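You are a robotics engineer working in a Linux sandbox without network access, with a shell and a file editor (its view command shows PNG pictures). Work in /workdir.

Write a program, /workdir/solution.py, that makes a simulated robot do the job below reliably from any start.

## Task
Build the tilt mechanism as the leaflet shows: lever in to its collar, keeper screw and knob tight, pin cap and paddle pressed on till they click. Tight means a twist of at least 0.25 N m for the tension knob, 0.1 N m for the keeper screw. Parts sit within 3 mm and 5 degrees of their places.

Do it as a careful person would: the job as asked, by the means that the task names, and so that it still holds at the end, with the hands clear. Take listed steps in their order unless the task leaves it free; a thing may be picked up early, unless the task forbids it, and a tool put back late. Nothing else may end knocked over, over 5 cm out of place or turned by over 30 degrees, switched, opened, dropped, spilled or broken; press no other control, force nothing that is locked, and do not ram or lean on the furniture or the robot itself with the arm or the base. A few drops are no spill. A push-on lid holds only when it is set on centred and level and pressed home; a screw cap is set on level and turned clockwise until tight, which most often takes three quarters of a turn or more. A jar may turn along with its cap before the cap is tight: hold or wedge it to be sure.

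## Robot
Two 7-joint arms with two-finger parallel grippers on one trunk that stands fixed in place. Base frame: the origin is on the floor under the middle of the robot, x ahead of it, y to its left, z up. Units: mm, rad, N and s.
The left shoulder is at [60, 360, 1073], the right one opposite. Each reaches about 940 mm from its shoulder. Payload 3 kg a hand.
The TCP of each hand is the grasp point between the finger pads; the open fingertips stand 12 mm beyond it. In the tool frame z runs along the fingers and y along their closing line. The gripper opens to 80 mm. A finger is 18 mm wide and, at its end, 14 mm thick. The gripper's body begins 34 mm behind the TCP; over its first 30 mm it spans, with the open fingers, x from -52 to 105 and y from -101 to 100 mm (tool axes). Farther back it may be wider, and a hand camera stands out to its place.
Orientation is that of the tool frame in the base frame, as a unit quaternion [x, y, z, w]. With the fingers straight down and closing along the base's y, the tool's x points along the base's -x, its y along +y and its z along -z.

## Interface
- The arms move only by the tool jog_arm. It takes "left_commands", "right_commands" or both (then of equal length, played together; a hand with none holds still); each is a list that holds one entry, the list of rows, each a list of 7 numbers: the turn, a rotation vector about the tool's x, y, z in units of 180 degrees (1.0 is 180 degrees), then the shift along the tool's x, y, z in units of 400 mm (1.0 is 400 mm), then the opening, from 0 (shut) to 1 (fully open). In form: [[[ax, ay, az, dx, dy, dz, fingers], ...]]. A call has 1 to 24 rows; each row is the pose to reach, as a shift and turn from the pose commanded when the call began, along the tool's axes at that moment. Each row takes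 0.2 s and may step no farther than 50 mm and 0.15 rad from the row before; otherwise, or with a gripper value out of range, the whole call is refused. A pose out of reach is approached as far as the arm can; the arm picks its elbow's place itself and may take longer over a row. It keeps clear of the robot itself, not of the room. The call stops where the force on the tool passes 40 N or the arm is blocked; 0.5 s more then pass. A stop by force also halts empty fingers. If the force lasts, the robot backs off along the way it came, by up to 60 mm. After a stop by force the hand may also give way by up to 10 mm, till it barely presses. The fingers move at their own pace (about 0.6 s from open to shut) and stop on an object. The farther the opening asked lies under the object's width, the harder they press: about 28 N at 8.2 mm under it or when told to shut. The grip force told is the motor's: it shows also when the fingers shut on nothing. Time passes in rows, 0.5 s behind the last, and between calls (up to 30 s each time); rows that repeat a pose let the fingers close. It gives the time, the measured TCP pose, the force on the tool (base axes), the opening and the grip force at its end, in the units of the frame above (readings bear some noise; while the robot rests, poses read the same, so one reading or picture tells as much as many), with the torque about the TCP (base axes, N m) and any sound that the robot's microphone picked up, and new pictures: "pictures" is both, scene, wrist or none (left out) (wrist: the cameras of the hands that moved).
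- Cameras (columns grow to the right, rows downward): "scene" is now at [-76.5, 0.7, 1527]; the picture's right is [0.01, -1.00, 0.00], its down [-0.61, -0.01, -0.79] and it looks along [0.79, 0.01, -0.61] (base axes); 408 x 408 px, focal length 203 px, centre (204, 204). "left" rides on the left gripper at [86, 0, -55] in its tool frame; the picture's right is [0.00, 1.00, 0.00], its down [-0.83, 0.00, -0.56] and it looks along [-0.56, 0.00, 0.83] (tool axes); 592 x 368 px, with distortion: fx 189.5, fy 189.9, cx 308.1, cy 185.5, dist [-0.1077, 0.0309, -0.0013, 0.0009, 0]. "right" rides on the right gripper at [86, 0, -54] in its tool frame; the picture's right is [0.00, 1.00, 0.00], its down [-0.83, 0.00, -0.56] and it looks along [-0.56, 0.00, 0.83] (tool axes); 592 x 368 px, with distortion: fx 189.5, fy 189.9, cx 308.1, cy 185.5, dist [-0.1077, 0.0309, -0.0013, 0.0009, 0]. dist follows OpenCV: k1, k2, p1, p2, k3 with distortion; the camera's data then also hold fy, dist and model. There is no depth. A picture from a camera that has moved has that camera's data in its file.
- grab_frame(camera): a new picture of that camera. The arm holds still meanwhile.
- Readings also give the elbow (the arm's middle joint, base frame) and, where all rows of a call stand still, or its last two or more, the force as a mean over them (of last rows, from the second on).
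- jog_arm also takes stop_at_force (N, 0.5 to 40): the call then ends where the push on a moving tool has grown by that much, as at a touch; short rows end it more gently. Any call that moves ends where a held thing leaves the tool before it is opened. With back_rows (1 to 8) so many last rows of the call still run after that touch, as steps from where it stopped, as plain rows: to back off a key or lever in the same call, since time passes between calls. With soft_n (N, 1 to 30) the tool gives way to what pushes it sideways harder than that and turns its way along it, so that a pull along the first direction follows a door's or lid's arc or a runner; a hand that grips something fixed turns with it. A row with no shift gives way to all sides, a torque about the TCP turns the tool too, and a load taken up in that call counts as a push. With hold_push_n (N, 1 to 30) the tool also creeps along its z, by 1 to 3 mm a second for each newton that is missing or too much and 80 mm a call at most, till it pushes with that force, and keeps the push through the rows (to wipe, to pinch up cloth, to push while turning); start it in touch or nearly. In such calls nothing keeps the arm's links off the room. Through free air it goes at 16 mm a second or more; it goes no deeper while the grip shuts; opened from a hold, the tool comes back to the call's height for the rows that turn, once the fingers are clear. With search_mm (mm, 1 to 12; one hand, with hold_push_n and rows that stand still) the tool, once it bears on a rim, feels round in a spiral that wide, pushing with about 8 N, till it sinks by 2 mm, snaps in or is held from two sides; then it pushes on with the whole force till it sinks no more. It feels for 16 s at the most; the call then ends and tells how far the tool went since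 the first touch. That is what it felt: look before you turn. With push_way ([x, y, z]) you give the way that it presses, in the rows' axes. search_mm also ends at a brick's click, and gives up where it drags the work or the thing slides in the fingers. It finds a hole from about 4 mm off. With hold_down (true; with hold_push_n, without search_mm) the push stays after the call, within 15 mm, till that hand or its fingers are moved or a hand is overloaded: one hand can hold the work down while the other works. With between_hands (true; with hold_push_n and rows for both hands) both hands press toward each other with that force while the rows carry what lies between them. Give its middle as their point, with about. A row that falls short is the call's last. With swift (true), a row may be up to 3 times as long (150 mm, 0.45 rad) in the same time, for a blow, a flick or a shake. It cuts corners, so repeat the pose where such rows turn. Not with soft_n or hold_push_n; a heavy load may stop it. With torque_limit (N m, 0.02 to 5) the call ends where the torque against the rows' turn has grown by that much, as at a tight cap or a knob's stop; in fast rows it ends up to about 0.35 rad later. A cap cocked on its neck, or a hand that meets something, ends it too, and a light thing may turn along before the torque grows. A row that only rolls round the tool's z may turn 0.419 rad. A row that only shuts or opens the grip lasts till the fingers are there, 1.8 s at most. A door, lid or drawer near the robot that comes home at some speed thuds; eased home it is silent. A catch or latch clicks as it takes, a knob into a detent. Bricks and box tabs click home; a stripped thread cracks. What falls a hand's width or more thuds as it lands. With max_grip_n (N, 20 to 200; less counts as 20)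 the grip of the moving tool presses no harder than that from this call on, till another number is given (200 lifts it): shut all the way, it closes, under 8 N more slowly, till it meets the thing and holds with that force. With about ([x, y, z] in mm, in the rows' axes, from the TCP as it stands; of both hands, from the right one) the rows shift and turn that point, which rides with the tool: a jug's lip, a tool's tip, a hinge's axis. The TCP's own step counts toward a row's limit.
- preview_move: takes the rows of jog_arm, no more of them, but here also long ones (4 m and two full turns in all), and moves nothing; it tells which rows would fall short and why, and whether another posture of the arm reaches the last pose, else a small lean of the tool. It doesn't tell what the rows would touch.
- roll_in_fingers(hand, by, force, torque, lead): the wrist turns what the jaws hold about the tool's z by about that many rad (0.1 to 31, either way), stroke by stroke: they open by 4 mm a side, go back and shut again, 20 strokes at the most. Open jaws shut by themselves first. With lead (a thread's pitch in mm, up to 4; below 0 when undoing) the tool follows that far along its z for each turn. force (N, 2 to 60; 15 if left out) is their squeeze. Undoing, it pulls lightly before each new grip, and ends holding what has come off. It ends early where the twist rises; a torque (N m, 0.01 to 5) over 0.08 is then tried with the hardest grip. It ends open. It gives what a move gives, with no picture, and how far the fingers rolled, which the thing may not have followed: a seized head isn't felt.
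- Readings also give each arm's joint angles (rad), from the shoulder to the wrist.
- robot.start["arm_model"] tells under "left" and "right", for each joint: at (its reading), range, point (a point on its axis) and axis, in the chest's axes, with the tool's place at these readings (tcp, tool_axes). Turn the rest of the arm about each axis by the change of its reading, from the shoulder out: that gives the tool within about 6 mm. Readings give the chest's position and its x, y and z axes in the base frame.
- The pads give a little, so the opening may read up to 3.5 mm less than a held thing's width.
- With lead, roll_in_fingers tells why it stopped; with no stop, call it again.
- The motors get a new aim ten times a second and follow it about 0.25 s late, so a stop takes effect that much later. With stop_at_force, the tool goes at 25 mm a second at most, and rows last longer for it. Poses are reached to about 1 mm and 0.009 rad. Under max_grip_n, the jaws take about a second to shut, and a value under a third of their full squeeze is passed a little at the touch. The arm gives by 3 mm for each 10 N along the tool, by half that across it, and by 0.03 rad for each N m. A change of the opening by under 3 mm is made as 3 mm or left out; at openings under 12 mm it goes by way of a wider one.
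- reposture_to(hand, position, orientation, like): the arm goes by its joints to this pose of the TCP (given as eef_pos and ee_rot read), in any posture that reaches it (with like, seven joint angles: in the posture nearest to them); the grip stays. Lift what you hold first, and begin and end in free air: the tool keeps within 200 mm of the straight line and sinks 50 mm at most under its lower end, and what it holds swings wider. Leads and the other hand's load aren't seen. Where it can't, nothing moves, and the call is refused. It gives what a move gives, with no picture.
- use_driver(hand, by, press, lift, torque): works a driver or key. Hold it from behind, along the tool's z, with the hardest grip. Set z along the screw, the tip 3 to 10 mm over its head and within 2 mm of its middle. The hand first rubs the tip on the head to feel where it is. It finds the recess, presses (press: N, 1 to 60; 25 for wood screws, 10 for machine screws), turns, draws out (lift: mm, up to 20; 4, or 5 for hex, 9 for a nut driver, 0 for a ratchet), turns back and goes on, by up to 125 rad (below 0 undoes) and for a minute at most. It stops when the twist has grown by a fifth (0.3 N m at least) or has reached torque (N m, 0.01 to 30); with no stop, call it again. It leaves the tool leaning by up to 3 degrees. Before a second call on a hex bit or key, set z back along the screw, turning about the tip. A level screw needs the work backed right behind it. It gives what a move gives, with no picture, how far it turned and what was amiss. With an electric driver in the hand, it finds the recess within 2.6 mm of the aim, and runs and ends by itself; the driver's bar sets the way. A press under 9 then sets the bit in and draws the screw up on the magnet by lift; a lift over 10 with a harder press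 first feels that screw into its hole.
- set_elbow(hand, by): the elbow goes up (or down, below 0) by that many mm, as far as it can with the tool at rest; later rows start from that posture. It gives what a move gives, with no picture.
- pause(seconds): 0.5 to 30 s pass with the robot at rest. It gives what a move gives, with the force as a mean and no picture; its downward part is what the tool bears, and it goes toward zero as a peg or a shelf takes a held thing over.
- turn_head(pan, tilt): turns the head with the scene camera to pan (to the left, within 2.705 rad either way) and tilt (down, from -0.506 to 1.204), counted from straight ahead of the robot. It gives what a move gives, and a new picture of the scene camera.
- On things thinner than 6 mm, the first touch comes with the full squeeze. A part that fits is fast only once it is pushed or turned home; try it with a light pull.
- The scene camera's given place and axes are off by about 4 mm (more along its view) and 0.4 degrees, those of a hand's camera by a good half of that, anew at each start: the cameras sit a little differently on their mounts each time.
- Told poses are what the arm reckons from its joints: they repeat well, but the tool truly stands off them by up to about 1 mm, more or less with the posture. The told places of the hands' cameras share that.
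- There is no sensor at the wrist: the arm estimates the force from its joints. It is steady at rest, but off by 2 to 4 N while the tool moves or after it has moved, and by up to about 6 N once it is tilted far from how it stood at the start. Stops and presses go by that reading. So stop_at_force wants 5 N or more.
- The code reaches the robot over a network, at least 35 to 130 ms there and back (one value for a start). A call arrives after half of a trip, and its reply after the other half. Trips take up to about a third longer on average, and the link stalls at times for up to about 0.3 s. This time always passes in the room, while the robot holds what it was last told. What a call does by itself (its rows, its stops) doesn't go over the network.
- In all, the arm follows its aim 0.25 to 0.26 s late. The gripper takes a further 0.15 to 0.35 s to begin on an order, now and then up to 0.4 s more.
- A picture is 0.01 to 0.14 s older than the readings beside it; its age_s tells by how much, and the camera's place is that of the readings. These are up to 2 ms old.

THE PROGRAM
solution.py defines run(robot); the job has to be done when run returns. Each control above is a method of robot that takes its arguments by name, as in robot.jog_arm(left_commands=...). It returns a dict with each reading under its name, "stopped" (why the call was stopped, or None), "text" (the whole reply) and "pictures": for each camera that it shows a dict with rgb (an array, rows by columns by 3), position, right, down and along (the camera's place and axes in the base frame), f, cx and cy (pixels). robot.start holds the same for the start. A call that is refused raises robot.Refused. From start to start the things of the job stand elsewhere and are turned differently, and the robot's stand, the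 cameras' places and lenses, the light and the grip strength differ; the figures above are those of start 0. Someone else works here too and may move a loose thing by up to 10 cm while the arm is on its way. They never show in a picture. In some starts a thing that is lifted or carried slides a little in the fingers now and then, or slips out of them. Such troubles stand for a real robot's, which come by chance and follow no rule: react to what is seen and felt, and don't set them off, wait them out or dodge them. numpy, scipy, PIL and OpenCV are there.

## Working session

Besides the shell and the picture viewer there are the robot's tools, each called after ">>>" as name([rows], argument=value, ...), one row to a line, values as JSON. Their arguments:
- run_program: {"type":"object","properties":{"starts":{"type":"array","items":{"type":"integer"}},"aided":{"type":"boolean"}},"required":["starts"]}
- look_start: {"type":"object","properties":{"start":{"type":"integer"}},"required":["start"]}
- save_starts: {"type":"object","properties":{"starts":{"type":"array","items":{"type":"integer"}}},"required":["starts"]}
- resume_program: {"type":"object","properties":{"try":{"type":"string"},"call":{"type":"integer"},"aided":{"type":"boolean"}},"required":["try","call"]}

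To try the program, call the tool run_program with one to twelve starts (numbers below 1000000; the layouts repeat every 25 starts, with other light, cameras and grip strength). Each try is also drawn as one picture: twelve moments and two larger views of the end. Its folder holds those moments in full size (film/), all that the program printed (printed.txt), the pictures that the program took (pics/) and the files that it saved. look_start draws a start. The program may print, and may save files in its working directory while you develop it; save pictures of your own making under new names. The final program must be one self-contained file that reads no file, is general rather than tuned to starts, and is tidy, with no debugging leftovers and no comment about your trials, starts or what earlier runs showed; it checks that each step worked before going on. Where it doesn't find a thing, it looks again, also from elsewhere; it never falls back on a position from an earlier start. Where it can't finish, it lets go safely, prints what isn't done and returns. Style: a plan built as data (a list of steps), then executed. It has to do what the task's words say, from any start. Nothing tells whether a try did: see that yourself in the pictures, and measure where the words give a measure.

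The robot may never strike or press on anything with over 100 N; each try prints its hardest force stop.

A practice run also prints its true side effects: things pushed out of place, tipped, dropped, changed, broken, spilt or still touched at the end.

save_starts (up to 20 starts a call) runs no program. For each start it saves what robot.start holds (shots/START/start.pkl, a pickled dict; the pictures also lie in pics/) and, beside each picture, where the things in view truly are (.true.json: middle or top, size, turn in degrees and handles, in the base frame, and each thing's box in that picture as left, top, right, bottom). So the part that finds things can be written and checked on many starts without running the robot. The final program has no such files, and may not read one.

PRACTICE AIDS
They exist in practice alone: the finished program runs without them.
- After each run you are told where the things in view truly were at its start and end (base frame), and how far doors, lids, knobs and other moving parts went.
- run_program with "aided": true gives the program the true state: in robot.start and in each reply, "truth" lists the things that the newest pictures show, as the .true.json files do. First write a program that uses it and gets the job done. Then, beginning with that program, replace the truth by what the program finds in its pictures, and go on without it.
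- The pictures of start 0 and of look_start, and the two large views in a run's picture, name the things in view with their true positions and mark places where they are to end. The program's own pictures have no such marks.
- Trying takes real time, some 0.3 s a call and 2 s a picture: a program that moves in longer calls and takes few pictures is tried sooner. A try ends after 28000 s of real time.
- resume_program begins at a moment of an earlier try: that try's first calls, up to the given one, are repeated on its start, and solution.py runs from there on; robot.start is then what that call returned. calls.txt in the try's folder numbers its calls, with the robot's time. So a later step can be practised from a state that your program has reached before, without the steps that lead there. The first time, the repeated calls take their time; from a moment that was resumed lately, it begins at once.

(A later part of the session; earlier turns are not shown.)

```bash
cd /workdir; cat dev/short.sh; cat dev/logx.py; cat dev/ls.py | head -80; ls runs/038_start29; cat runs/038_start29/printed.txt | head -50
```

```text
short () 
{ 
    sed 's/ q \[[^]]*\]//; s/STOP:stopped in row \([0-9]*\) ([a-z]* hand): /ST\1 /; s/the force on the tool changed by as much as was asked; the commanded pose now lies on the row.s line, as far along as the tool got/touch/; s/mount>bring>//; s/ jog_//' | cut -c1-${1:-190}
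}


# ================================================================ DEV LOGGER (not part of the final program)
import pickle, os, json, time, traceback, sys
_NAMES={'mechanism plate':'plate','rubber stop':'stop','rocker housing':'housing','pivot pin':'pin','tension spring':'spring','spring sleeve':'sleeve','spring washer':'washer','height lever':'lever','lever keeper':'keeper','short gas lift':'gas lift','pin cap':'cap','tension knob':'knob','height paddle':'paddle','cross screwdriver':'screwdriver','keeper screw':'screw'}
class _D: calls=0; pics=0; clock=0; truth={}; fresh=set(); f=None; bench=None; shots=[]; step=0
def _log(*a):
    if _D.f is None: _D.f=open('log.txt','a',buffering=1)
    _D.f.write('%4d %6.1f '%(_D.calls,_D.clock)+' '.join(str(x) for x in a)+'\n')
def _r(v,n=1): return np.round(np.asarray(v,float),n).tolist()
def _where(): return '>'.join(f.name for f in traceback.extract_stack()[:-2] if not f.name.startswith(('_','<')) and f.name not in('run','attempt','call','rows','line','main','wrapper'))[-70:]
def _err(name,pose):
    t=_D.truth.get(name)
    if t is None: return 'notruth'
    e=apply(pose,SHAPES[name].middle)-np.array(t['centre'])
    s='err%s'%_r(e)
    if name in('plate','housing','keeper'): s+=' dyaw %.1f'%((heading(pose)-t['yaw']-(-90 if name=='keeper' else 90)+180)%360-180)
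    return s+(' tilt %.0f'%t.get('tilt',0))+('' if name in _D.fresh else ' STALE')
def _rel(name):
    t,p=_D.truth.get(name),_D.truth.get('plate')
    if not t or not p: return ''
    P=shift(p['centre'][0],p['centre'][1],749)@turn(Z,p['yaw']+90)
    return 'true-in-plate %s want %s'%(_r(apply(inv(P),t['centre'])),_r(apply(SEATS[name],SHAPES[name].middle)) if name in SEATS else '')
_call=Hand.call
def _call2(self,control,**a):
    try: reply=_call(self,control,**a)
    finally: _D.calls+=1
    _D.clock=reply.get('clock',0)
    opts={k:(len(v[0]) if k.endswith('commands') else v) for k,v in a.items()}
    extra=[l for l in reply['text'].splitlines() if l.startswith('heard')] if control=='jog_arm' else [l for l in reply['text'].splitlines() if not l.startswith(('left_','right_','chest','head ','clock'))]
    _log(self.name[0],control[:4],str(opts).replace('_commands','').replace("'",'').replace('stop_at_force','saf'),'p',_r(self.pose[:3,3]),'z',_r(self.pose[:3,2],2),'F',_r(self.force),'op %.1f'%self.opening,
         'q',_r(self.joints,1),'STOP:'+str(reply['stopped']) if reply['stopped'] else '',extra or '',_where())
    return reply
Hand.call=_call2
_track=Hand.track
def _track2(self,poses,stopped):
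    _track(self,poses,stopped)
    if apart(poses[0],poses[-1])>.01:
        with open('track.txt','a') as f: f.write(json.dumps([_D.calls,self.name,bool(stopped),self.held,_r((poses[-1]-poses[-2])[:3,3],2),_r((self.pose-poses[-1])[:3,3],2),_r(rotvec(self.pose@inv(poses[-1])),2),_r(self.force),_r(self.doubt,2),round(apart(poses[0],poses[-1]),1)])+'\n')
Hand.track=_track2
def _look(self):
    reply=self.robot.grab_frame(camera=self.name); _D.calls+=1; _D.pics+=1; _D.clock=reply.get('clock',_D.clock)
    _D.fresh=set()
    for x in reply.get('truth') or []:
        n=_NAMES.get(x['name'],x['name']); _D.truth[n]=x; _D.fresh.add(n)
    pic=reply['pictures'][self.name]; self.pose=camera_pose(pic)@inv(self.lens); shot=Shot(pic,self); shot.no=_D.calls; B=_D.bench
    os.makedirs('shots',exist_ok=True)
    pickle.dump(dict(pic={**pic,'rgb':cv2.imencode('.png',np.asarray(pic['rgb'],np.uint8))[1]},hand=self.name,truth=dict(_D.truth),fresh=_D.fresh,state=_state(B)),open('shots/%04d.pkl'%_D.calls,'wb'))
    _log(self.name[0],'LOOK',_where())
    return shot
Hand.look=_look
def _state(B):
    return dict(poses=dict(B.poses),mounted=dict(B.mounted),missing=dict(B.missing),watcher=B.watcher and B.watcher.name,homes=dict(B.homes),screw_tight=B.screw_tight,calls=_D.calls,step=_D.step,truth=dict(_D.truth),
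        hands=[dict(mount=h.mount,wood=h.wood,held=h.held,grip=h.grip and dict(vars(h.grip)),sounds=list(h.sounds),barred=list(h.barred),aim=h.aim,asked=h.asked,doubt=h.doubt.copy(),move=h.move and (dict(vars(h.move.grip)),h.move.source),lens=h.lens,pose=h.pose,joints=h.joints,opening=h.opening) for h in B.hands])
_fit=fit
def fit(shape,pose,shots,slack,*a,**k):
    f=_fit(shape,pose,shots,slack,*a,**k); who=sys._getframe(1).f_code.co_name
    if who not in('examine','<listcomp>','find_board'):
        n=next(n for n,s in SHAPES.items() if s is shape)
        _log('  FIT',who,n,'shots',[getattr(s,'no',0) for s in shots],'sup %.2f n %d'%(f.support,f.count),'moved',_r(apply(f.pose,shape.middle)-apply(pose,shape.middle)),'turned',_r(rotvec(f.pose@inv(pose))),_err(n,f.pose))
    return f
_exam=Evidence.examine
def _exam2(self,name,pose):
    f=_exam(self,name,pose)
    if sys._getframe(1).f_code.co_name=='confirm': _log('  EXAM',name,'sup %.2f n %d'%(f.support,f.count),_err(name,f.pose))
    return f
Evidence.examine=_exam2
_search=Evidence.search
def _search2(self,name,*a,**k):
    t=time.process_time(); fits=_search(self,name,*a,**k)
    _log('  SEARCH',name,' | '.join('%.2f %s'%(f.support,_err(name,f.pose)) for f in distinct(name,fits)[:3]),'cpu %.1f'%(time.process_time()-t))
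    return fits
Evidence.search=_search2
_confirm=confirm
def confirm(B,name,pose):
    ok=_confirm(B,name,pose); _log('  CONFIRM',name,ok,_err(name,B.poses[name]) if ok else '', 'z',_r(B.poses[name][:3,2],2) if ok else ''); return ok
_pick=pick
def pick(B,m):
    _log('  PICK',m.name,m.hand.name,'grip',PARTS[m.name].grips.index(m.grip) if m.grip in PARTS[m.name].grips else 'S','w %.0f'%m.grip.width,'lean %.0f'%angle((m.source@m.grip.pose)[:3,2],-Z),'cost %.1f'%m.cost,'to',_r(m.target.pose[:3,3])); return _pick(B,m)
_seat=check_seat
def check_seat(B,h,name):
    try: return _seat(B,h,name)
    finally: _log('  SEAT',name,name in B.mounted,_rel(name))
_insert=insert
def insert(B,h,spin):
    name=h.held
    try: return _insert(B,h,spin)
    finally: _log('  INSERTED',name,name in B.mounted,'in seat frame',_r((inv(B.seat(name))@h.pose@inv(h.grip.pose))[:3,3]))
_seated=seated
def seated(B,name,shots):
    p=_seated(B,name,shots); _log('  SEATED',name,p is not None,[s.no for s in shots],_rel(name)); return p
_ftip=find_tip
def find_tip(shot,length):
    t=_ftip(shot,length); _log('  TIP',None if t is None else _r(t),'op %.1f'%shot.opening); return t
_load=check_load
def check_load(B,h,shot):
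    before=B.pose(h.held); _load(B,h,shot); _log('  LOAD',h.held,'moved',_r((B.pose(h.held)-before)[:3,3]),_err(h.held,B.pose(h.held)))
_cal=calibrate
def calibrate(h,*a):
    p=_cal(h,*a); _log('  MOUNT',h.name,_r(h.mount,2),'' if p is None else _err('plate',p)); return p
_tinit=Trouble.__init__
def _tinit2(self,*a): _tinit(self,*a); _log('TROUBLE',*a,_where())
Trouble.__init__=_tinit2
_carry=attempt
def attempt(B,action,*a):
    _D.bench=B; k=next((i for i,p in enumerate(PLAN) if p[1] is action and p[2:]==a),-1)
    _log('==== STEP',k,action.__name__,*(a if k>=0 else ()),'cpu %.0f'%time.process_time())
    if k>=0:
        _D.step=k
        if not os.path.exists('state%02d.pkl'%k): pickle.dump(_state(B),open('state%02d.pkl'%k,'wb'))
    if _D.step>_CFG.get('until',99): raise SystemExit
    return _carry(B,action,*a)
_CFG=json.load(open('/workdir/tmp/cfg.json')) if os.path.exists('/workdir/tmp/cfg.json') else {}
_binit=Bench.__init__
def _binit2(B,robot):
    if 'state' in _CFG:
        first=pickle.load(open(_CFG['start'],'rb'))
        for k in('arm_model','pictures'): robot.start[k]=first[k]
    else: pickle.dump({k:robot.start[k] for k in robot.start},open('start.pkl','wb'))
    _binit(B,robot); _D.bench=B
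    for x in robot.start.get('truth') or []: _D.truth[_NAMES.get(x['name'],x['name'])]=x
    if 'state' in _CFG:
        s=pickle.load(open(_CFG['state'],'rb')); _D.calls=s['calls']; _D.truth=s['truth']
        B.poses,B.mounted,B.missing,B.homes=s["poses"],s["mounted"],s.get("missing",{}),s.get("homes",{}); B.screw_tight=s.get("screw_tight",False); B.watcher=s['watcher'] and getattr(B,s['watcher'])
        for h,d in zip(B.hands,s['hands']):
            for k in('mount','wood','held','sounds','barred','aim','asked','lens','doubt'): setattr(h,k,d[k])
            h.move=d['move'] and Move(0,h,h.held,Grip(**d['move'][0]),d['move'][1],None)
            h.grip=d['grip'] and Grip(**d['grip'])
Bench.__init__=_binit2
_run=run
def run(robot):
    global print
    real=print
    def print(*a):
        _log('PRINT',*a)
        if not any(a[0]==p[0] for p in PLAN): real(str(_D.step),*a)
    if 'state' in _CFG:
        k=pickle.load(open(_CFG['state'],'rb'))['step']
        PLAN[:k]=[('skip',lambda b:None)]*k
    try: _run(robot)
    except SystemExit: real('until')
    except Exception:
        _log('CRASH',traceback.format_exc()); real('CRASH',traceback.format_exc()[-400:])
    _log('END cpu %.0f'%time.process_time())
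"""exec(open('dev/ls.py').read()): L(run,call) -> Shot with .truth .state ; bench_at(run,call)"""
exec(open('/workdir/dev/base.py').read())
from PIL import Image
class FH:
    shapes={}; shape=Hand.shape
def L(run,call):
    d=pickle.load(open(f'/workdir/runs/{run}/shots/{call:04d}.pkl','rb'))
    hs=d['state']['hands'][d['hand']=='right']; h=FH(); h.name=d['hand']
    for k,v in hs.items(): setattr(h,k,v)
    pic=dict(d['pic']); pic['rgb']=cv2.imdecode(pic['rgb'],1)
    s=Shot(pic,h); s.truth,s.fresh,s.state,s.no=d['truth'],d['fresh'],d['state'],call
    return s
def calls(run): return [int(f[-8:-4]) for f in sorted(glob.glob(f'/workdir/runs/{run}/shots/*.pkl'))]
def bench_at(run,call=None,step=None):
    class Rb: start=pickle.load(open(f'/workdir/runs/{run}/start.pkl','rb'))
    B=Bench(Rb); s=L(run,call).state if call else pickle.load(open(f'/workdir/runs/{run}/state{step:02d}.pkl','rb'))
    B.poses,B.mounted,B.missing,B.homes=s["poses"],s["mounted"],s.get("missing",{}),s.get("homes",{})
    for h,d in zip(B.hands,s['hands']):
        for k in('mount','wood','held','barred','aim','asked','lens','pose','joints','opening'): setattr(h,k,d[k])
        h.grip=d['grip'] and Grip(**d['grip'])
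    return B
def TC(s,n): return np.array(s.truth[n]['centre'],float)
exec(open('/workdir/dev/offshot.py').read().split('def overlay')[1].join(['def overlay','']))
_bench_at=bench_at
def bench_at(*a,**k):
    B=_bench_at(*a,**k)
    for n,p in B.poses.items(): B.poses[n]=rigid(p[:3,:3],p[:3,3])
    for n,p in B.mounted.items(): B.mounted[n]=rigid(p[:3,:3],p[:3,3])
    return B
calls.txt
film
film.png
log.txt
pics
printed.txt
shots
solution.py
start.pkl
state00.pkl
state01.pkl
state02.pkl
state03.pkl
state04.pkl
state05.pkl
state06.pkl
state07.pkl
state08.pkl
state15.pkl
state18.pkl
track.txt
3   trouble: the left hand did not get through: stopped in row 8 (left hand): the held thing left the tool; the commanded pose is now the measured one
8   trouble: the sleeve did not stay in the left hand
8   trouble: the sleeve is not to be found
8   trouble: the sleeve is not to be found
8   trouble: the sleeve is not to be found
8   trouble: the sleeve is not to be found
18 Not done: set the sleeve over the spring; lay the washer on the spring; screw the tension knob on tight; push the lever in to its collar; set the keeper over the lever; set the keeper screw in its hole; tighten the keeper screw; put the screwdriver back; press the paddle on; stand the gas lift in the socket; take the hands away
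```

```bash
cd /workdir; . dev/short.sh; grep -n "STEP 8" runs/038_start29/log.txt | head -3; awk '/STEP 8 mount/{c++} c==1' runs/038_start29/log.txt | head -60 | short 230
```

```text
448: 285  551.0 ==== STEP 8 mount sleeve cpu 46
480: 303  586.3 ==== STEP 8 mount sleeve cpu 47
765: 380  722.8 ==== STEP 8 mount sleeve cpu 67
 285  551.0 ==== STEP 8 mount sleeve cpu 46
 286  555.2 l {left: 15} p [805.4, 517.3, 852.1] z [-0.0, -0.0, -1.0] F [-1.7, 1.2, 0.2] op 80.0   fetch>locate>confirm>confirm>views>view>travel>follow
 287  556.5 l {left: 1, saf: np.float64(12.463318147225682)} p [806.9, 517.4, 834.6] z [-0.0, -0.0, -1.0] F [-0.7, -0.3, 0.3] op 80.0   fetch>locate>confirm>confirm>views>view>travel>follow
 288  556.5 l LOOK fetch>locate>confirm>confirm>views>view
 289  561.3 l {left: 18} p [804.8, 509.9, 848.5] z [-0.0, 0.0, -1.0] F [-2.3, -0.1, -1.8] op 80.0   fetch>locate>confirm>confirm>views>view>travel>follow
 290  562.4 l {left: 1, saf: np.float64(13.045629487468343)} p [804.9, 509.8, 834.3] z [-0.0, 0.0, -1.0] F [-0.5, 0.2, 1.3] op 80.0   fetch>locate>confirm>confirm>views>view>travel>follow
 291  562.4 l LOOK fetch>locate>confirm>confirm>views>view
 291  562.4   EXAM sleeve sup 0.47 n 232 err[0.2, -0.7, 1.4] tilt 0
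 291  562.4   CONFIRM sleeve True err[0.2, -0.7, 0.5] tilt 0 z [-0.0, 0.0, 1.0]
 291  562.4   PICK sleeve left grip 0 w 46 lean 0 cost 0.7 to [762.3, 144.3, 774.0]
 292  564.3 l {left: 3} p [804.9, 509.8, 834.4] z [-0.0, 0.0, -1.0] F [-0.5, 0.2, 1.2] op 58.0   fetch>pick>pick>travel>fingers
 293  567.3 l {left: 12} p [801.1, 514.2, 834.9] z [0.0, 0.0, -1.0] F [-2.0, 0.1, -1.1] op 58.0   fetch>pick>pick>travel>follow
 294  567.3 l LOOK fetch>pick>pick
 294  567.3   FIT refit sleeve shots [294] sup 0.50 n 129 moved [1.1, 0.4, 0.0] turned [0.0, -0.0, -0.0] err[1.3, -0.3, 0.5] tilt 0
 295  570.0 l {left: 10, saf: 6} p [802.3, 514.2, 793.4] z [0.0, 0.0, -1.0] F [-1.0, 1.1, 0.3] op 58.0   fetch>pick>pick>feel
 296  571.6 l {left: 5, saf: 6} p [802.2, 514.8, 784.9] z [0.0, 0.0, -1.0] F [0.7, 0.1, 1.1] op 58.0   fetch>pick>pick>feel
 297  573.6 l {left: 3} p [802.2, 515.0, 784.8] z [0.0, -0.0, -1.0] F [0.1, 0.0, -0.8] op 44.0   fetch>pick>pick>fingers
 298  574.9 l {left: 5} p [801.8, 515.0, 806.6] z [-0.0, -0.0, -1.0] F [-2.4, 1.7, -1.3] op 34.0 ST5 the held thing left the tool; the commanded pose is now the measured one  fetch>pick>pick
 298  574.9 TROUBLE the sleeve did not stay in the left hand fetch>pick>pick
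 298  574.9 PRINT   trouble: the sleeve did not stay in the left hand
 298  574.9 PRINT set the sleeve over the spring
 298  574.9 ==== STEP -1 resume cpu 47
 299  575.9 l {left: 1, saf: np.float64(13.250910926713892)} p [802.1, 514.9, 805.0] z [-0.0, -0.0, -1.0] F [-0.6, 2.7, -1.2] op 0.0   resume>recover>put_down>set_down>approach>travel>follow
 300  575.9 l LOOK resume>recover>put_down>set_down
 300  575.9   FIT check_load sleeve shots [300] sup 0.08 n 92 moved [0.1, 0.0, 0.1] turned [-0.0, 0.0, 0.0] err[1.4, 0.5, 21.3] tilt 0
 300  575.9   FIT check_load sleeve shots [300] sup 0.08 n 91 moved [-0.1, -0.1, 0.0] turned [-0.0, 0.0, 0.0] err[1.2, 0.4, 18.3] tilt 0
 300  575.9   FIT check_load sleeve shots [300] sup 0.07 n 93 moved [0.2, 0.1, 0.1] turned [-0.0, 0.0, 0.0] err[1.4, 0.5, 15.4] tilt 0
 300  575.9   FIT check_load sleeve shots [300] sup 0.06 n 97 moved [-0.2, -0.1, -0.0] turned [-0.0, -0.0, 0.0] err[1.1, 0.3, 12.3] tilt 0
 300  575.9   LOAD sleeve moved [0.1, 0.0, 0.1] err[1.4, 0.5, 21.3] tilt 0
 301  578.0 l {left: 13, saf: 5} p [802.8, 515.0, 794.8] z [-0.0, -0.0, -1.0] F [-2.3, 0.6, -0.8] op 0.0 ST7 touch  resume>recover>put_down>set_down>feel
 302  584.0 l {left: 3} p [802.9, 515.0, 794.8] z [-0.0, -0.0, -1.0] F [-2.2, 0.7, -0.9] op 7.6   resume>recover>put_down>set_down>let_go>fingers
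 303  586.3 l {left: 9, saf: 12} p [802.2, 515.1, 840.1] z [-0.0, -0.0, -1.0] F [-1.3, 0.6, -1.2] op 7.6   resume>recover>put_down>set_down>let_go>feel
```

```bash
cd /workdir; . dev/short.sh; cat runs/038_start34/printed.txt;  awk '/STEP 17 mount/{c++} c>=1 && c<=2' runs/038_start34/log.txt | grep -v "LOOK\|view>" | short 215 | head -120
```

```text
6   trouble: the right hand did not get through: stopped in row 9 (right hand): the held thing left the tool; the commanded pose is now the measured one
17   trouble: the gas lift does not go in
17   trouble: the right hand did not get hold of the gas lift
17   trouble: the right hand did not get hold of the gas lift
17   trouble: the right hand did not get hold of the gas lift
17   trouble: the right hand did not get hold of the gas lift
18 Not done: stand the gas lift in the socket; take the hands away
 551 1419.6 ==== STEP 17 mount gas lift cpu 64
 555 1424.9   EXAM gas lift sup 0.47 n 211 err[0.0, 0.2, -0.7] tilt 90
 555 1424.9   CONFIRM gas lift True err[0.0, 0.2, -0.7] tilt 90 z [0.0, -1.0, -0.0]
 555 1424.9   PICK gas lift right grip 0 w 49 lean 15 cost 0.6 to [669.8, 107.7, 821.0]
 556 1427.0 r {right: 3} p [665.1, -219.8, 899.8] z [-0.0, -0.0, -1.0] F [1.6, 0.8, 3.4] op 60.8   fetch>pick>pick>travel>fingers
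 557 1428.3 r {right: 3} p [679.1, -218.6, 861.0] z [-0.13, 0.0, -0.99] F [0.1, 1.6, 3.8] op 60.8   fetch>pick>pick>travel>follow
 558 1430.6 r {right: 3, saf: np.float64(13.88702268782218)} p [694.1, -217.5, 823.2] z [-0.26, 0.01, -0.97] F [1.6, 1.5, 4.0] op 60.8   fetch>pick>pick>travel>follow
 559 1430.6   FIT refit gas lift shots [559] sup 0.37 n 56 moved [-0.4, -0.1, -0.0] turned [0.0, -0.0, -0.5] err[-0.4, 0.0, -0.7] tilt 90
 560 1433.2 r {right: 9, saf: 6} p [682.3, -217.7, 783.1] z [-0.26, 0.01, -0.97] F [2.2, 1.6, 0.6] op 60.8   fetch>pick>pick>feel
 561 1434.7 r {right: 4, saf: 6} p [680.5, -217.6, 776.4] z [-0.26, 0.01, -0.97] F [2.2, 1.5, 0.7] op 60.8   fetch>pick>pick>feel
 562 1436.9 r {right: 3} p [680.4, -217.5, 776.6] z [-0.26, 0.01, -0.97] F [2.0, 1.6, 0.8] op 49.0   fetch>pick>pick>fingers
 563 1438.5 r {right: 5} p [680.3, -218.1, 801.4] z [-0.26, 0.01, -0.97] F [2.4, 0.9, -5.8] op 49.0   fetch>pick>pick
 564 1441.7 r {right: 2, saf: np.float64(15.438794881496552)} p [680.7, -217.9, 839.9] z [-0.26, 0.01, -0.97] F [0.7, -1.0, -2.3] op 49.0   approach>travel>follow
 565 1447.2 r {right: 24} p [672.2, 30.7, 998.9] z [0.81, -0.41, -0.42] F [-0.4, 1.9, -4.5] op 48.7   approach>travel>follow
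 566 1448.9 r {right: 5} p [669.0, 107.9, 999.5] z [0.91, -0.42, 0.0] F [-0.9, 4.6, -0.9] op 48.7   approach>travel>follow
 567 1450.1 r {right: 1, saf: np.float64(14.340987877858883)} p [669.5, 107.6, 984.0] z [0.91, -0.42, 0.0] F [-0.4, 2.9, -2.1] op 48.7   approach>travel>follow
 568 1450.1   FIT check_load gas lift shots [568] sup 0.11 n 61 moved [-0.1, 0.0, -0.2] turned [-0.1, -0.1, 0.0] err[-8.1, 2.5, 5.7] tilt 2
 568 1450.1   FIT check_load gas lift shots [568] sup 0.11 n 86 moved [-0.0, 0.0, 0.1] turned [-0.1, -0.0, 0.0] err[-8.0, 2.5, 2.9] tilt 2
 568 1450.1   FIT check_load gas lift shots [568] sup 0.20 n 60 moved [-0.0, 0.0, 0.6] turned [-0.1, -0.1, 0.0] err[-8.0, 2.5, 0.5] tilt 2
 568 1450.1   FIT check_load gas lift shots [568] sup 0.03 n 60 moved [-0.0, 0.0, -0.3] turned [-0.0, -0.1, 0.0] err[-8.1, 2.5, -3.4] tilt 2
 568 1450.1   LOAD gas lift moved [0.1, -0.1, -0.2] err[-8.1, 2.5, 5.7] tilt 2
 568 1450.1   FIT fit_plate plate shots [568] sup 0.87 n 16 moved [-1.2, -0.5, -0.3] turned [0.0, 0.0, 0.0] err[-1.0, -0.3, -0.3] dyaw 0.4 tilt 0
 569 1451.2 r {right: 1, saf: 6} p [669.5, 107.7, 984.2] z [0.91, -0.42, 0.0] F [-0.4, 2.8, -2.2] op 48.7   mount>insert>insert>feel
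 570 1452.8 r {right: 20, saf: 6} p [669.5, 107.6, 981.0] z [0.91, -0.42, 0.0] F [-1.7, 1.9, -0.8] op 48.7 ST5 touch  mount>insert>insert>feel
 571 1453.7 r {right: 1} p [669.6, 107.7, 984.2] z [0.91, -0.42, 0.0] F [-2.0, 1.6, -3.0] op 48.7   mount>insert>insert
 572 1455.8 r {right: 22, saf: 9} p [669.7, 107.9, 980.8] z [0.91, -0.42, 0.0] F [-1.7, 3.9, -1.6] op 48.7 ST7 touch  mount>insert>insert>feel
 573 1456.8 r {right: 1} p [669.9, 107.7, 985.1] z [0.91, -0.42, 0.0] F [-1.1, 4.0, -3.6] op 48.7   mount>insert>insert
 574 1459.0 r {right: 22, saf: 9} p [670.2, 107.9, 981.1] z [0.91, -0.42, 0.0] F [1.0, 3.8, -1.8] op 48.7 ST7 touch  mount>insert>insert>feel
 575 1460.0 r {right: 1} p [670.5, 107.9, 985.1] z [0.91, -0.42, 0.0] F [0.5, 3.6, -3.4] op 48.7   mount>insert>insert
 576 1462.0 r {right: 22, saf: 9} p [668.7, 108.8, 981.0] z [0.91, -0.42, 0.0] F [0.1, 3.5, -1.4] op 48.7 ST7 touch  mount>insert>insert>feel
 577 1462.9 r {right: 1} p [668.6, 108.3, 984.3] z [0.91, -0.42, 0.0] F [-0.6, 3.1, -3.3] op 48.7   mount>insert>insert
 578 1464.9 r {right: 22, saf: 9} p [670.2, 108.2, 981.2] z [0.91, -0.42, -0.0] F [-0.6, 4.5, -1.1] op 48.7 ST7 touch  mount>insert>insert>feel
 579 1465.8 r {right: 1} p [669.4, 108.0, 983.9] z [0.91, -0.42, 0.0] F [-0.5, 4.1, -3.4] op 48.7   mount>insert>insert
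 580 1468.1 r {right: 23, saf: 9} p [669.7, 106.7, 981.3] z [0.91, -0.42, 0.0] F [-2.3, 4.3, -2.3] op 48.7 ST8 touch  mount>insert>insert>feel
 581 1468.9 r {right: 1} p [669.7, 107.0, 984.3] z [0.91, -0.42, 0.0] F [-1.9, 3.2, -4.4] op 48.7   mount>insert>insert
 582 1471.2 r {right: 23, saf: 9} p [671.5, 108.8, 981.0] z [0.91, -0.42, 0.0] F [-2.0, 3.5, -2.4] op 48.7 ST8 touch  mount>insert>insert>feel
 583 1472.2 r {right: 1} p [671.4, 108.8, 984.9] z [0.91, -0.42, 0.0] F [-1.3, 2.8, -4.1] op 48.7   mount>insert>insert
 584 1474.7 r {right: 24, saf: 9} p [668.2, 106.8, 981.0] z [0.91, -0.42, 0.0] F [-0.7, 4.9, -0.8] op 48.7 ST9 touch  mount>insert>insert>feel
 585 1475.5 r {right: 1} p [668.2, 106.6, 984.3] z [0.91, -0.42, -0.0] F [-0.7, 4.2, -2.9] op 48.7   mount>insert>insert
 586 1477.9 r {right: 23, saf: 9} p [668.3, 109.2, 980.9] z [0.91, -0.42, 0.0] F [0.2, 4.3, -1.6] op 48.7 ST9 touch  mount>insert>insert>feel
 587 1478.8 r {right: 1} p [668.1, 109.4, 983.9] z [0.91, -0.42, -0.0] F [0.3, 4.8, -4.0] op 48.7   mount>insert>insert
 588 1481.2 r {right: 24, saf: 9} p [670.9, 106.1, 981.0] z [0.91, -0.42, 0.0] F [-1.2, 2.3, -0.7] op 48.7 ST9 touch  mount>insert>insert>feel
 589 1482.0 r {right: 1} p [671.0, 105.8, 984.4] z [0.91, -0.42, 0.0] F [-0.4, 3.3, -2.4] op 48.7   mount>insert>insert
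 590 1484.5 r {right: 24, saf: 9} p [666.6, 108.7, 980.7] z [0.91, -0.42, 0.0] F [1.0, 3.9, 1.0] op 48.7 ST9 touch  mount>insert>insert>feel
 591 1485.3 r {right: 1} p [666.5, 107.9, 984.1] z [0.91, -0.42, -0.0] F [0.3, 2.5, -1.7] op 48.7   mount>insert>insert
 592 1487.7 r {right: 23, saf: 9} p [672.5, 107.3, 981.1] z [0.91, -0.42, 0.0] F [0.2, 4.7, 0.6] op 48.7 ST9 touch  mount>insert>insert>feel
 593 1488.7 r {right: 1} p [672.4, 107.1, 985.3] z [0.91, -0.42, 0.0] F [0.2, 3.9, -1.3] op 48.7   mount>insert>insert
 594 1489.6 r {right: 1, saf: 20} p [672.4, 107.2, 985.2] z [0.91, -0.42, 0.0] F [0.2, 3.9, -1.5] op 48.7   mount>insert>insert>feel
 594 1489.6 TROUBLE the gas lift does not go in mount>insert>insert
 594 1489.6   INSERTED gas lift False in seat frame [3.2, -0.2, 36.4]
 594 1489.6 PRINT   trouble: the gas lift does not go in
 594 1489.6 PRINT stand the gas lift in the socket
 594 1489.6 ==== STEP -1 resume cpu 66
 595 1491.4 r {right: 1, saf: np.float64(13.928310092869264)} p [671.6, 106.9, 994.1] z [0.91, -0.42, 0.0] F [-0.6, 4.5, -1.4] op 48.7   resume>recover>put_down>set_down>approach>travel>follow
 596 1496.8 r {right: 24} p [680.8, -217.4, 934.6] z [-0.25, 0.01, -0.97] F [0.4, 0.8, -2.4] op 48.7   resume>recover>put_down>set_down>approach>travel>follow
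 597 1498.1 r {right: 3} p [680.6, -218.1, 875.5] z [-0.25, 0.01, -0.97] F [1.7, 0.1, -3.7] op 48.7   resume>recover>put_down>set_down>approach>travel>follow
 598 1501.9 r {right: 4, saf: np.float64(13.851157659618282)} p [679.9, -218.3, 795.8] z [-0.26, 0.01, -0.97] F [1.7, 0.9, -2.2] op 48.7   resume>recover>put_down>set_down>approach>travel>follow
 599 1501.9   FIT check_load gas lift shots [599] sup 0.07 n 87 moved [-0.0, -0.0, -0.0] turned [0.0, -0.0, -0.0] err[1.5, -6.6, 8.3] tilt 89
 599 1501.9   FIT check_load gas lift shots [599] sup 0.23 n 92 moved [-0.1, 0.0, -0.3] turned [0.0, -0.0, 0.0] err[0.7, -6.5, 5.1] tilt 89
 599 1501.9   FIT check_load gas lift shots [599] sup 0.21 n 96 moved [-0.0, -0.0, 0.1] turned [0.0, 0.0, 0.0] err[-0.0, -6.6, 2.6] tilt 89
 599 1501.9   FIT check_load gas lift shots [599] sup 0.03 n 96 moved [-0.0, -0.1, -0.0] turned [0.0, -0.0, -0.0] err[-0.8, -6.6, -0.4] tilt 89
 599 1501.9   LOAD gas lift moved [-0.9, 0.0, -3.1] err[0.7, -6.5, 5.1] tilt 89
 600 1504.7 r {right: 11, saf: 5} p [682.1, -217.9, 784.1] z [-0.26, 0.02, -0.97] F [3.7, 0.8, -2.6] op 48.7 ST10 touch  resume>recover>put_down>set_down>feel
 601 1506.1 r {right: 3} p [681.2, -217.8, 784.2] z [-0.26, 0.01, -0.97] F [2.5, 0.2, 1.8] op 56.6   resume>recover>put_down>set_down>let_go>fingers
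 602 1508.6 r {right: 9, saf: 12} p [692.9, -218.0, 827.8] z [-0.26, 0.01, -0.97] F [-0.1, -0.4, 2.1] op 56.6   resume>recover>put_down>set_down>let_go>feel
 602 1508.6 ==== STEP 17 mount gas lift cpu 67
 606 1515.3   FIT fit_plate plate shots [606] sup 0.63 n 604 moved [0.0, -0.4, -1.0] turned [0.0, 0.0, 0.0] err[0.2, -0.1, -1.0] dyaw 0.4 tilt 0
 610 1521.7   EXAM gas lift sup 0.46 n 154 err[0.5, -0.1, -0.6] tilt 90
 610 1521.7   CONFIRM gas lift True err[0.5, -0.1, -0.6] tilt 90 z [0.01, -1.0, -0.0]
 610 1521.7   PICK gas lift right grip 0 w 49 lean 0 cost 1.5 to [669.8, 107.3, 821.0]
 611 1523.6 r {right: 3} p [673.3, -224.5, 899.1] z [0.0, 0.0, -1.0] F [-1.1, 0.3, 4.0] op 60.5   fetch>pick>pick>travel>fingers
 612 1524.7 r {right: 2} p [679.4, -216.1, 851.4] z [-0.0, 0.01, -1.0] F [2.2, 1.0, 2.4] op 60.5   fetch>pick>pick>travel>follow
 613 1526.3 r {right: 1, saf: np.float64(13.384114091229696)} p [681.8, -211.7, 825.8] z [-0.0, 0.01, -1.0] F [-0.4, 0.1, 2.3] op 60.5   fetch>pick>pick>travel>follow
 614 1526.3   FIT refit gas lift shots [614] sup 0.40 n 63 moved [-1.3, 0.1, 0.0] turned [0.0, -0.0, -1.0] err[-0.7, 0.0, -0.6] tilt 90
 615 1529.2 r {right: 10, saf: 6} p [680.1, -212.1, 783.8] z [-0.0, 0.01, -1.0] F [1.4, -0.4, 2.5] op 60.5   fetch>pick>pick>feel
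 616 1530.7 r {right: 4, saf: 6} p [680.8, -211.8, 782.7] z [0.0, 0.01, -1.0] F [0.2, -0.3, 2.3] op 60.5 ST4 touch  fetch>pick>pick>feel
 617 1533.3 r {right: 10, saf: 12} p [679.9, -212.3, 831.9] z [-0.0, 0.01, -1.0] F [-0.5, 0.5, 0.9] op 60.5   fetch>pick>pick>feel
 617 1533.3 TROUBLE the right hand did not get hold of the gas lift fetch>pick>pick
 617 1533.3 PRINT   trouble: the right hand did not get hold of the gas lift
 617 1533.3 PRINT stand the gas lift in the socket
 617 1533.3 ==== STEP -1 resume cpu 69
```

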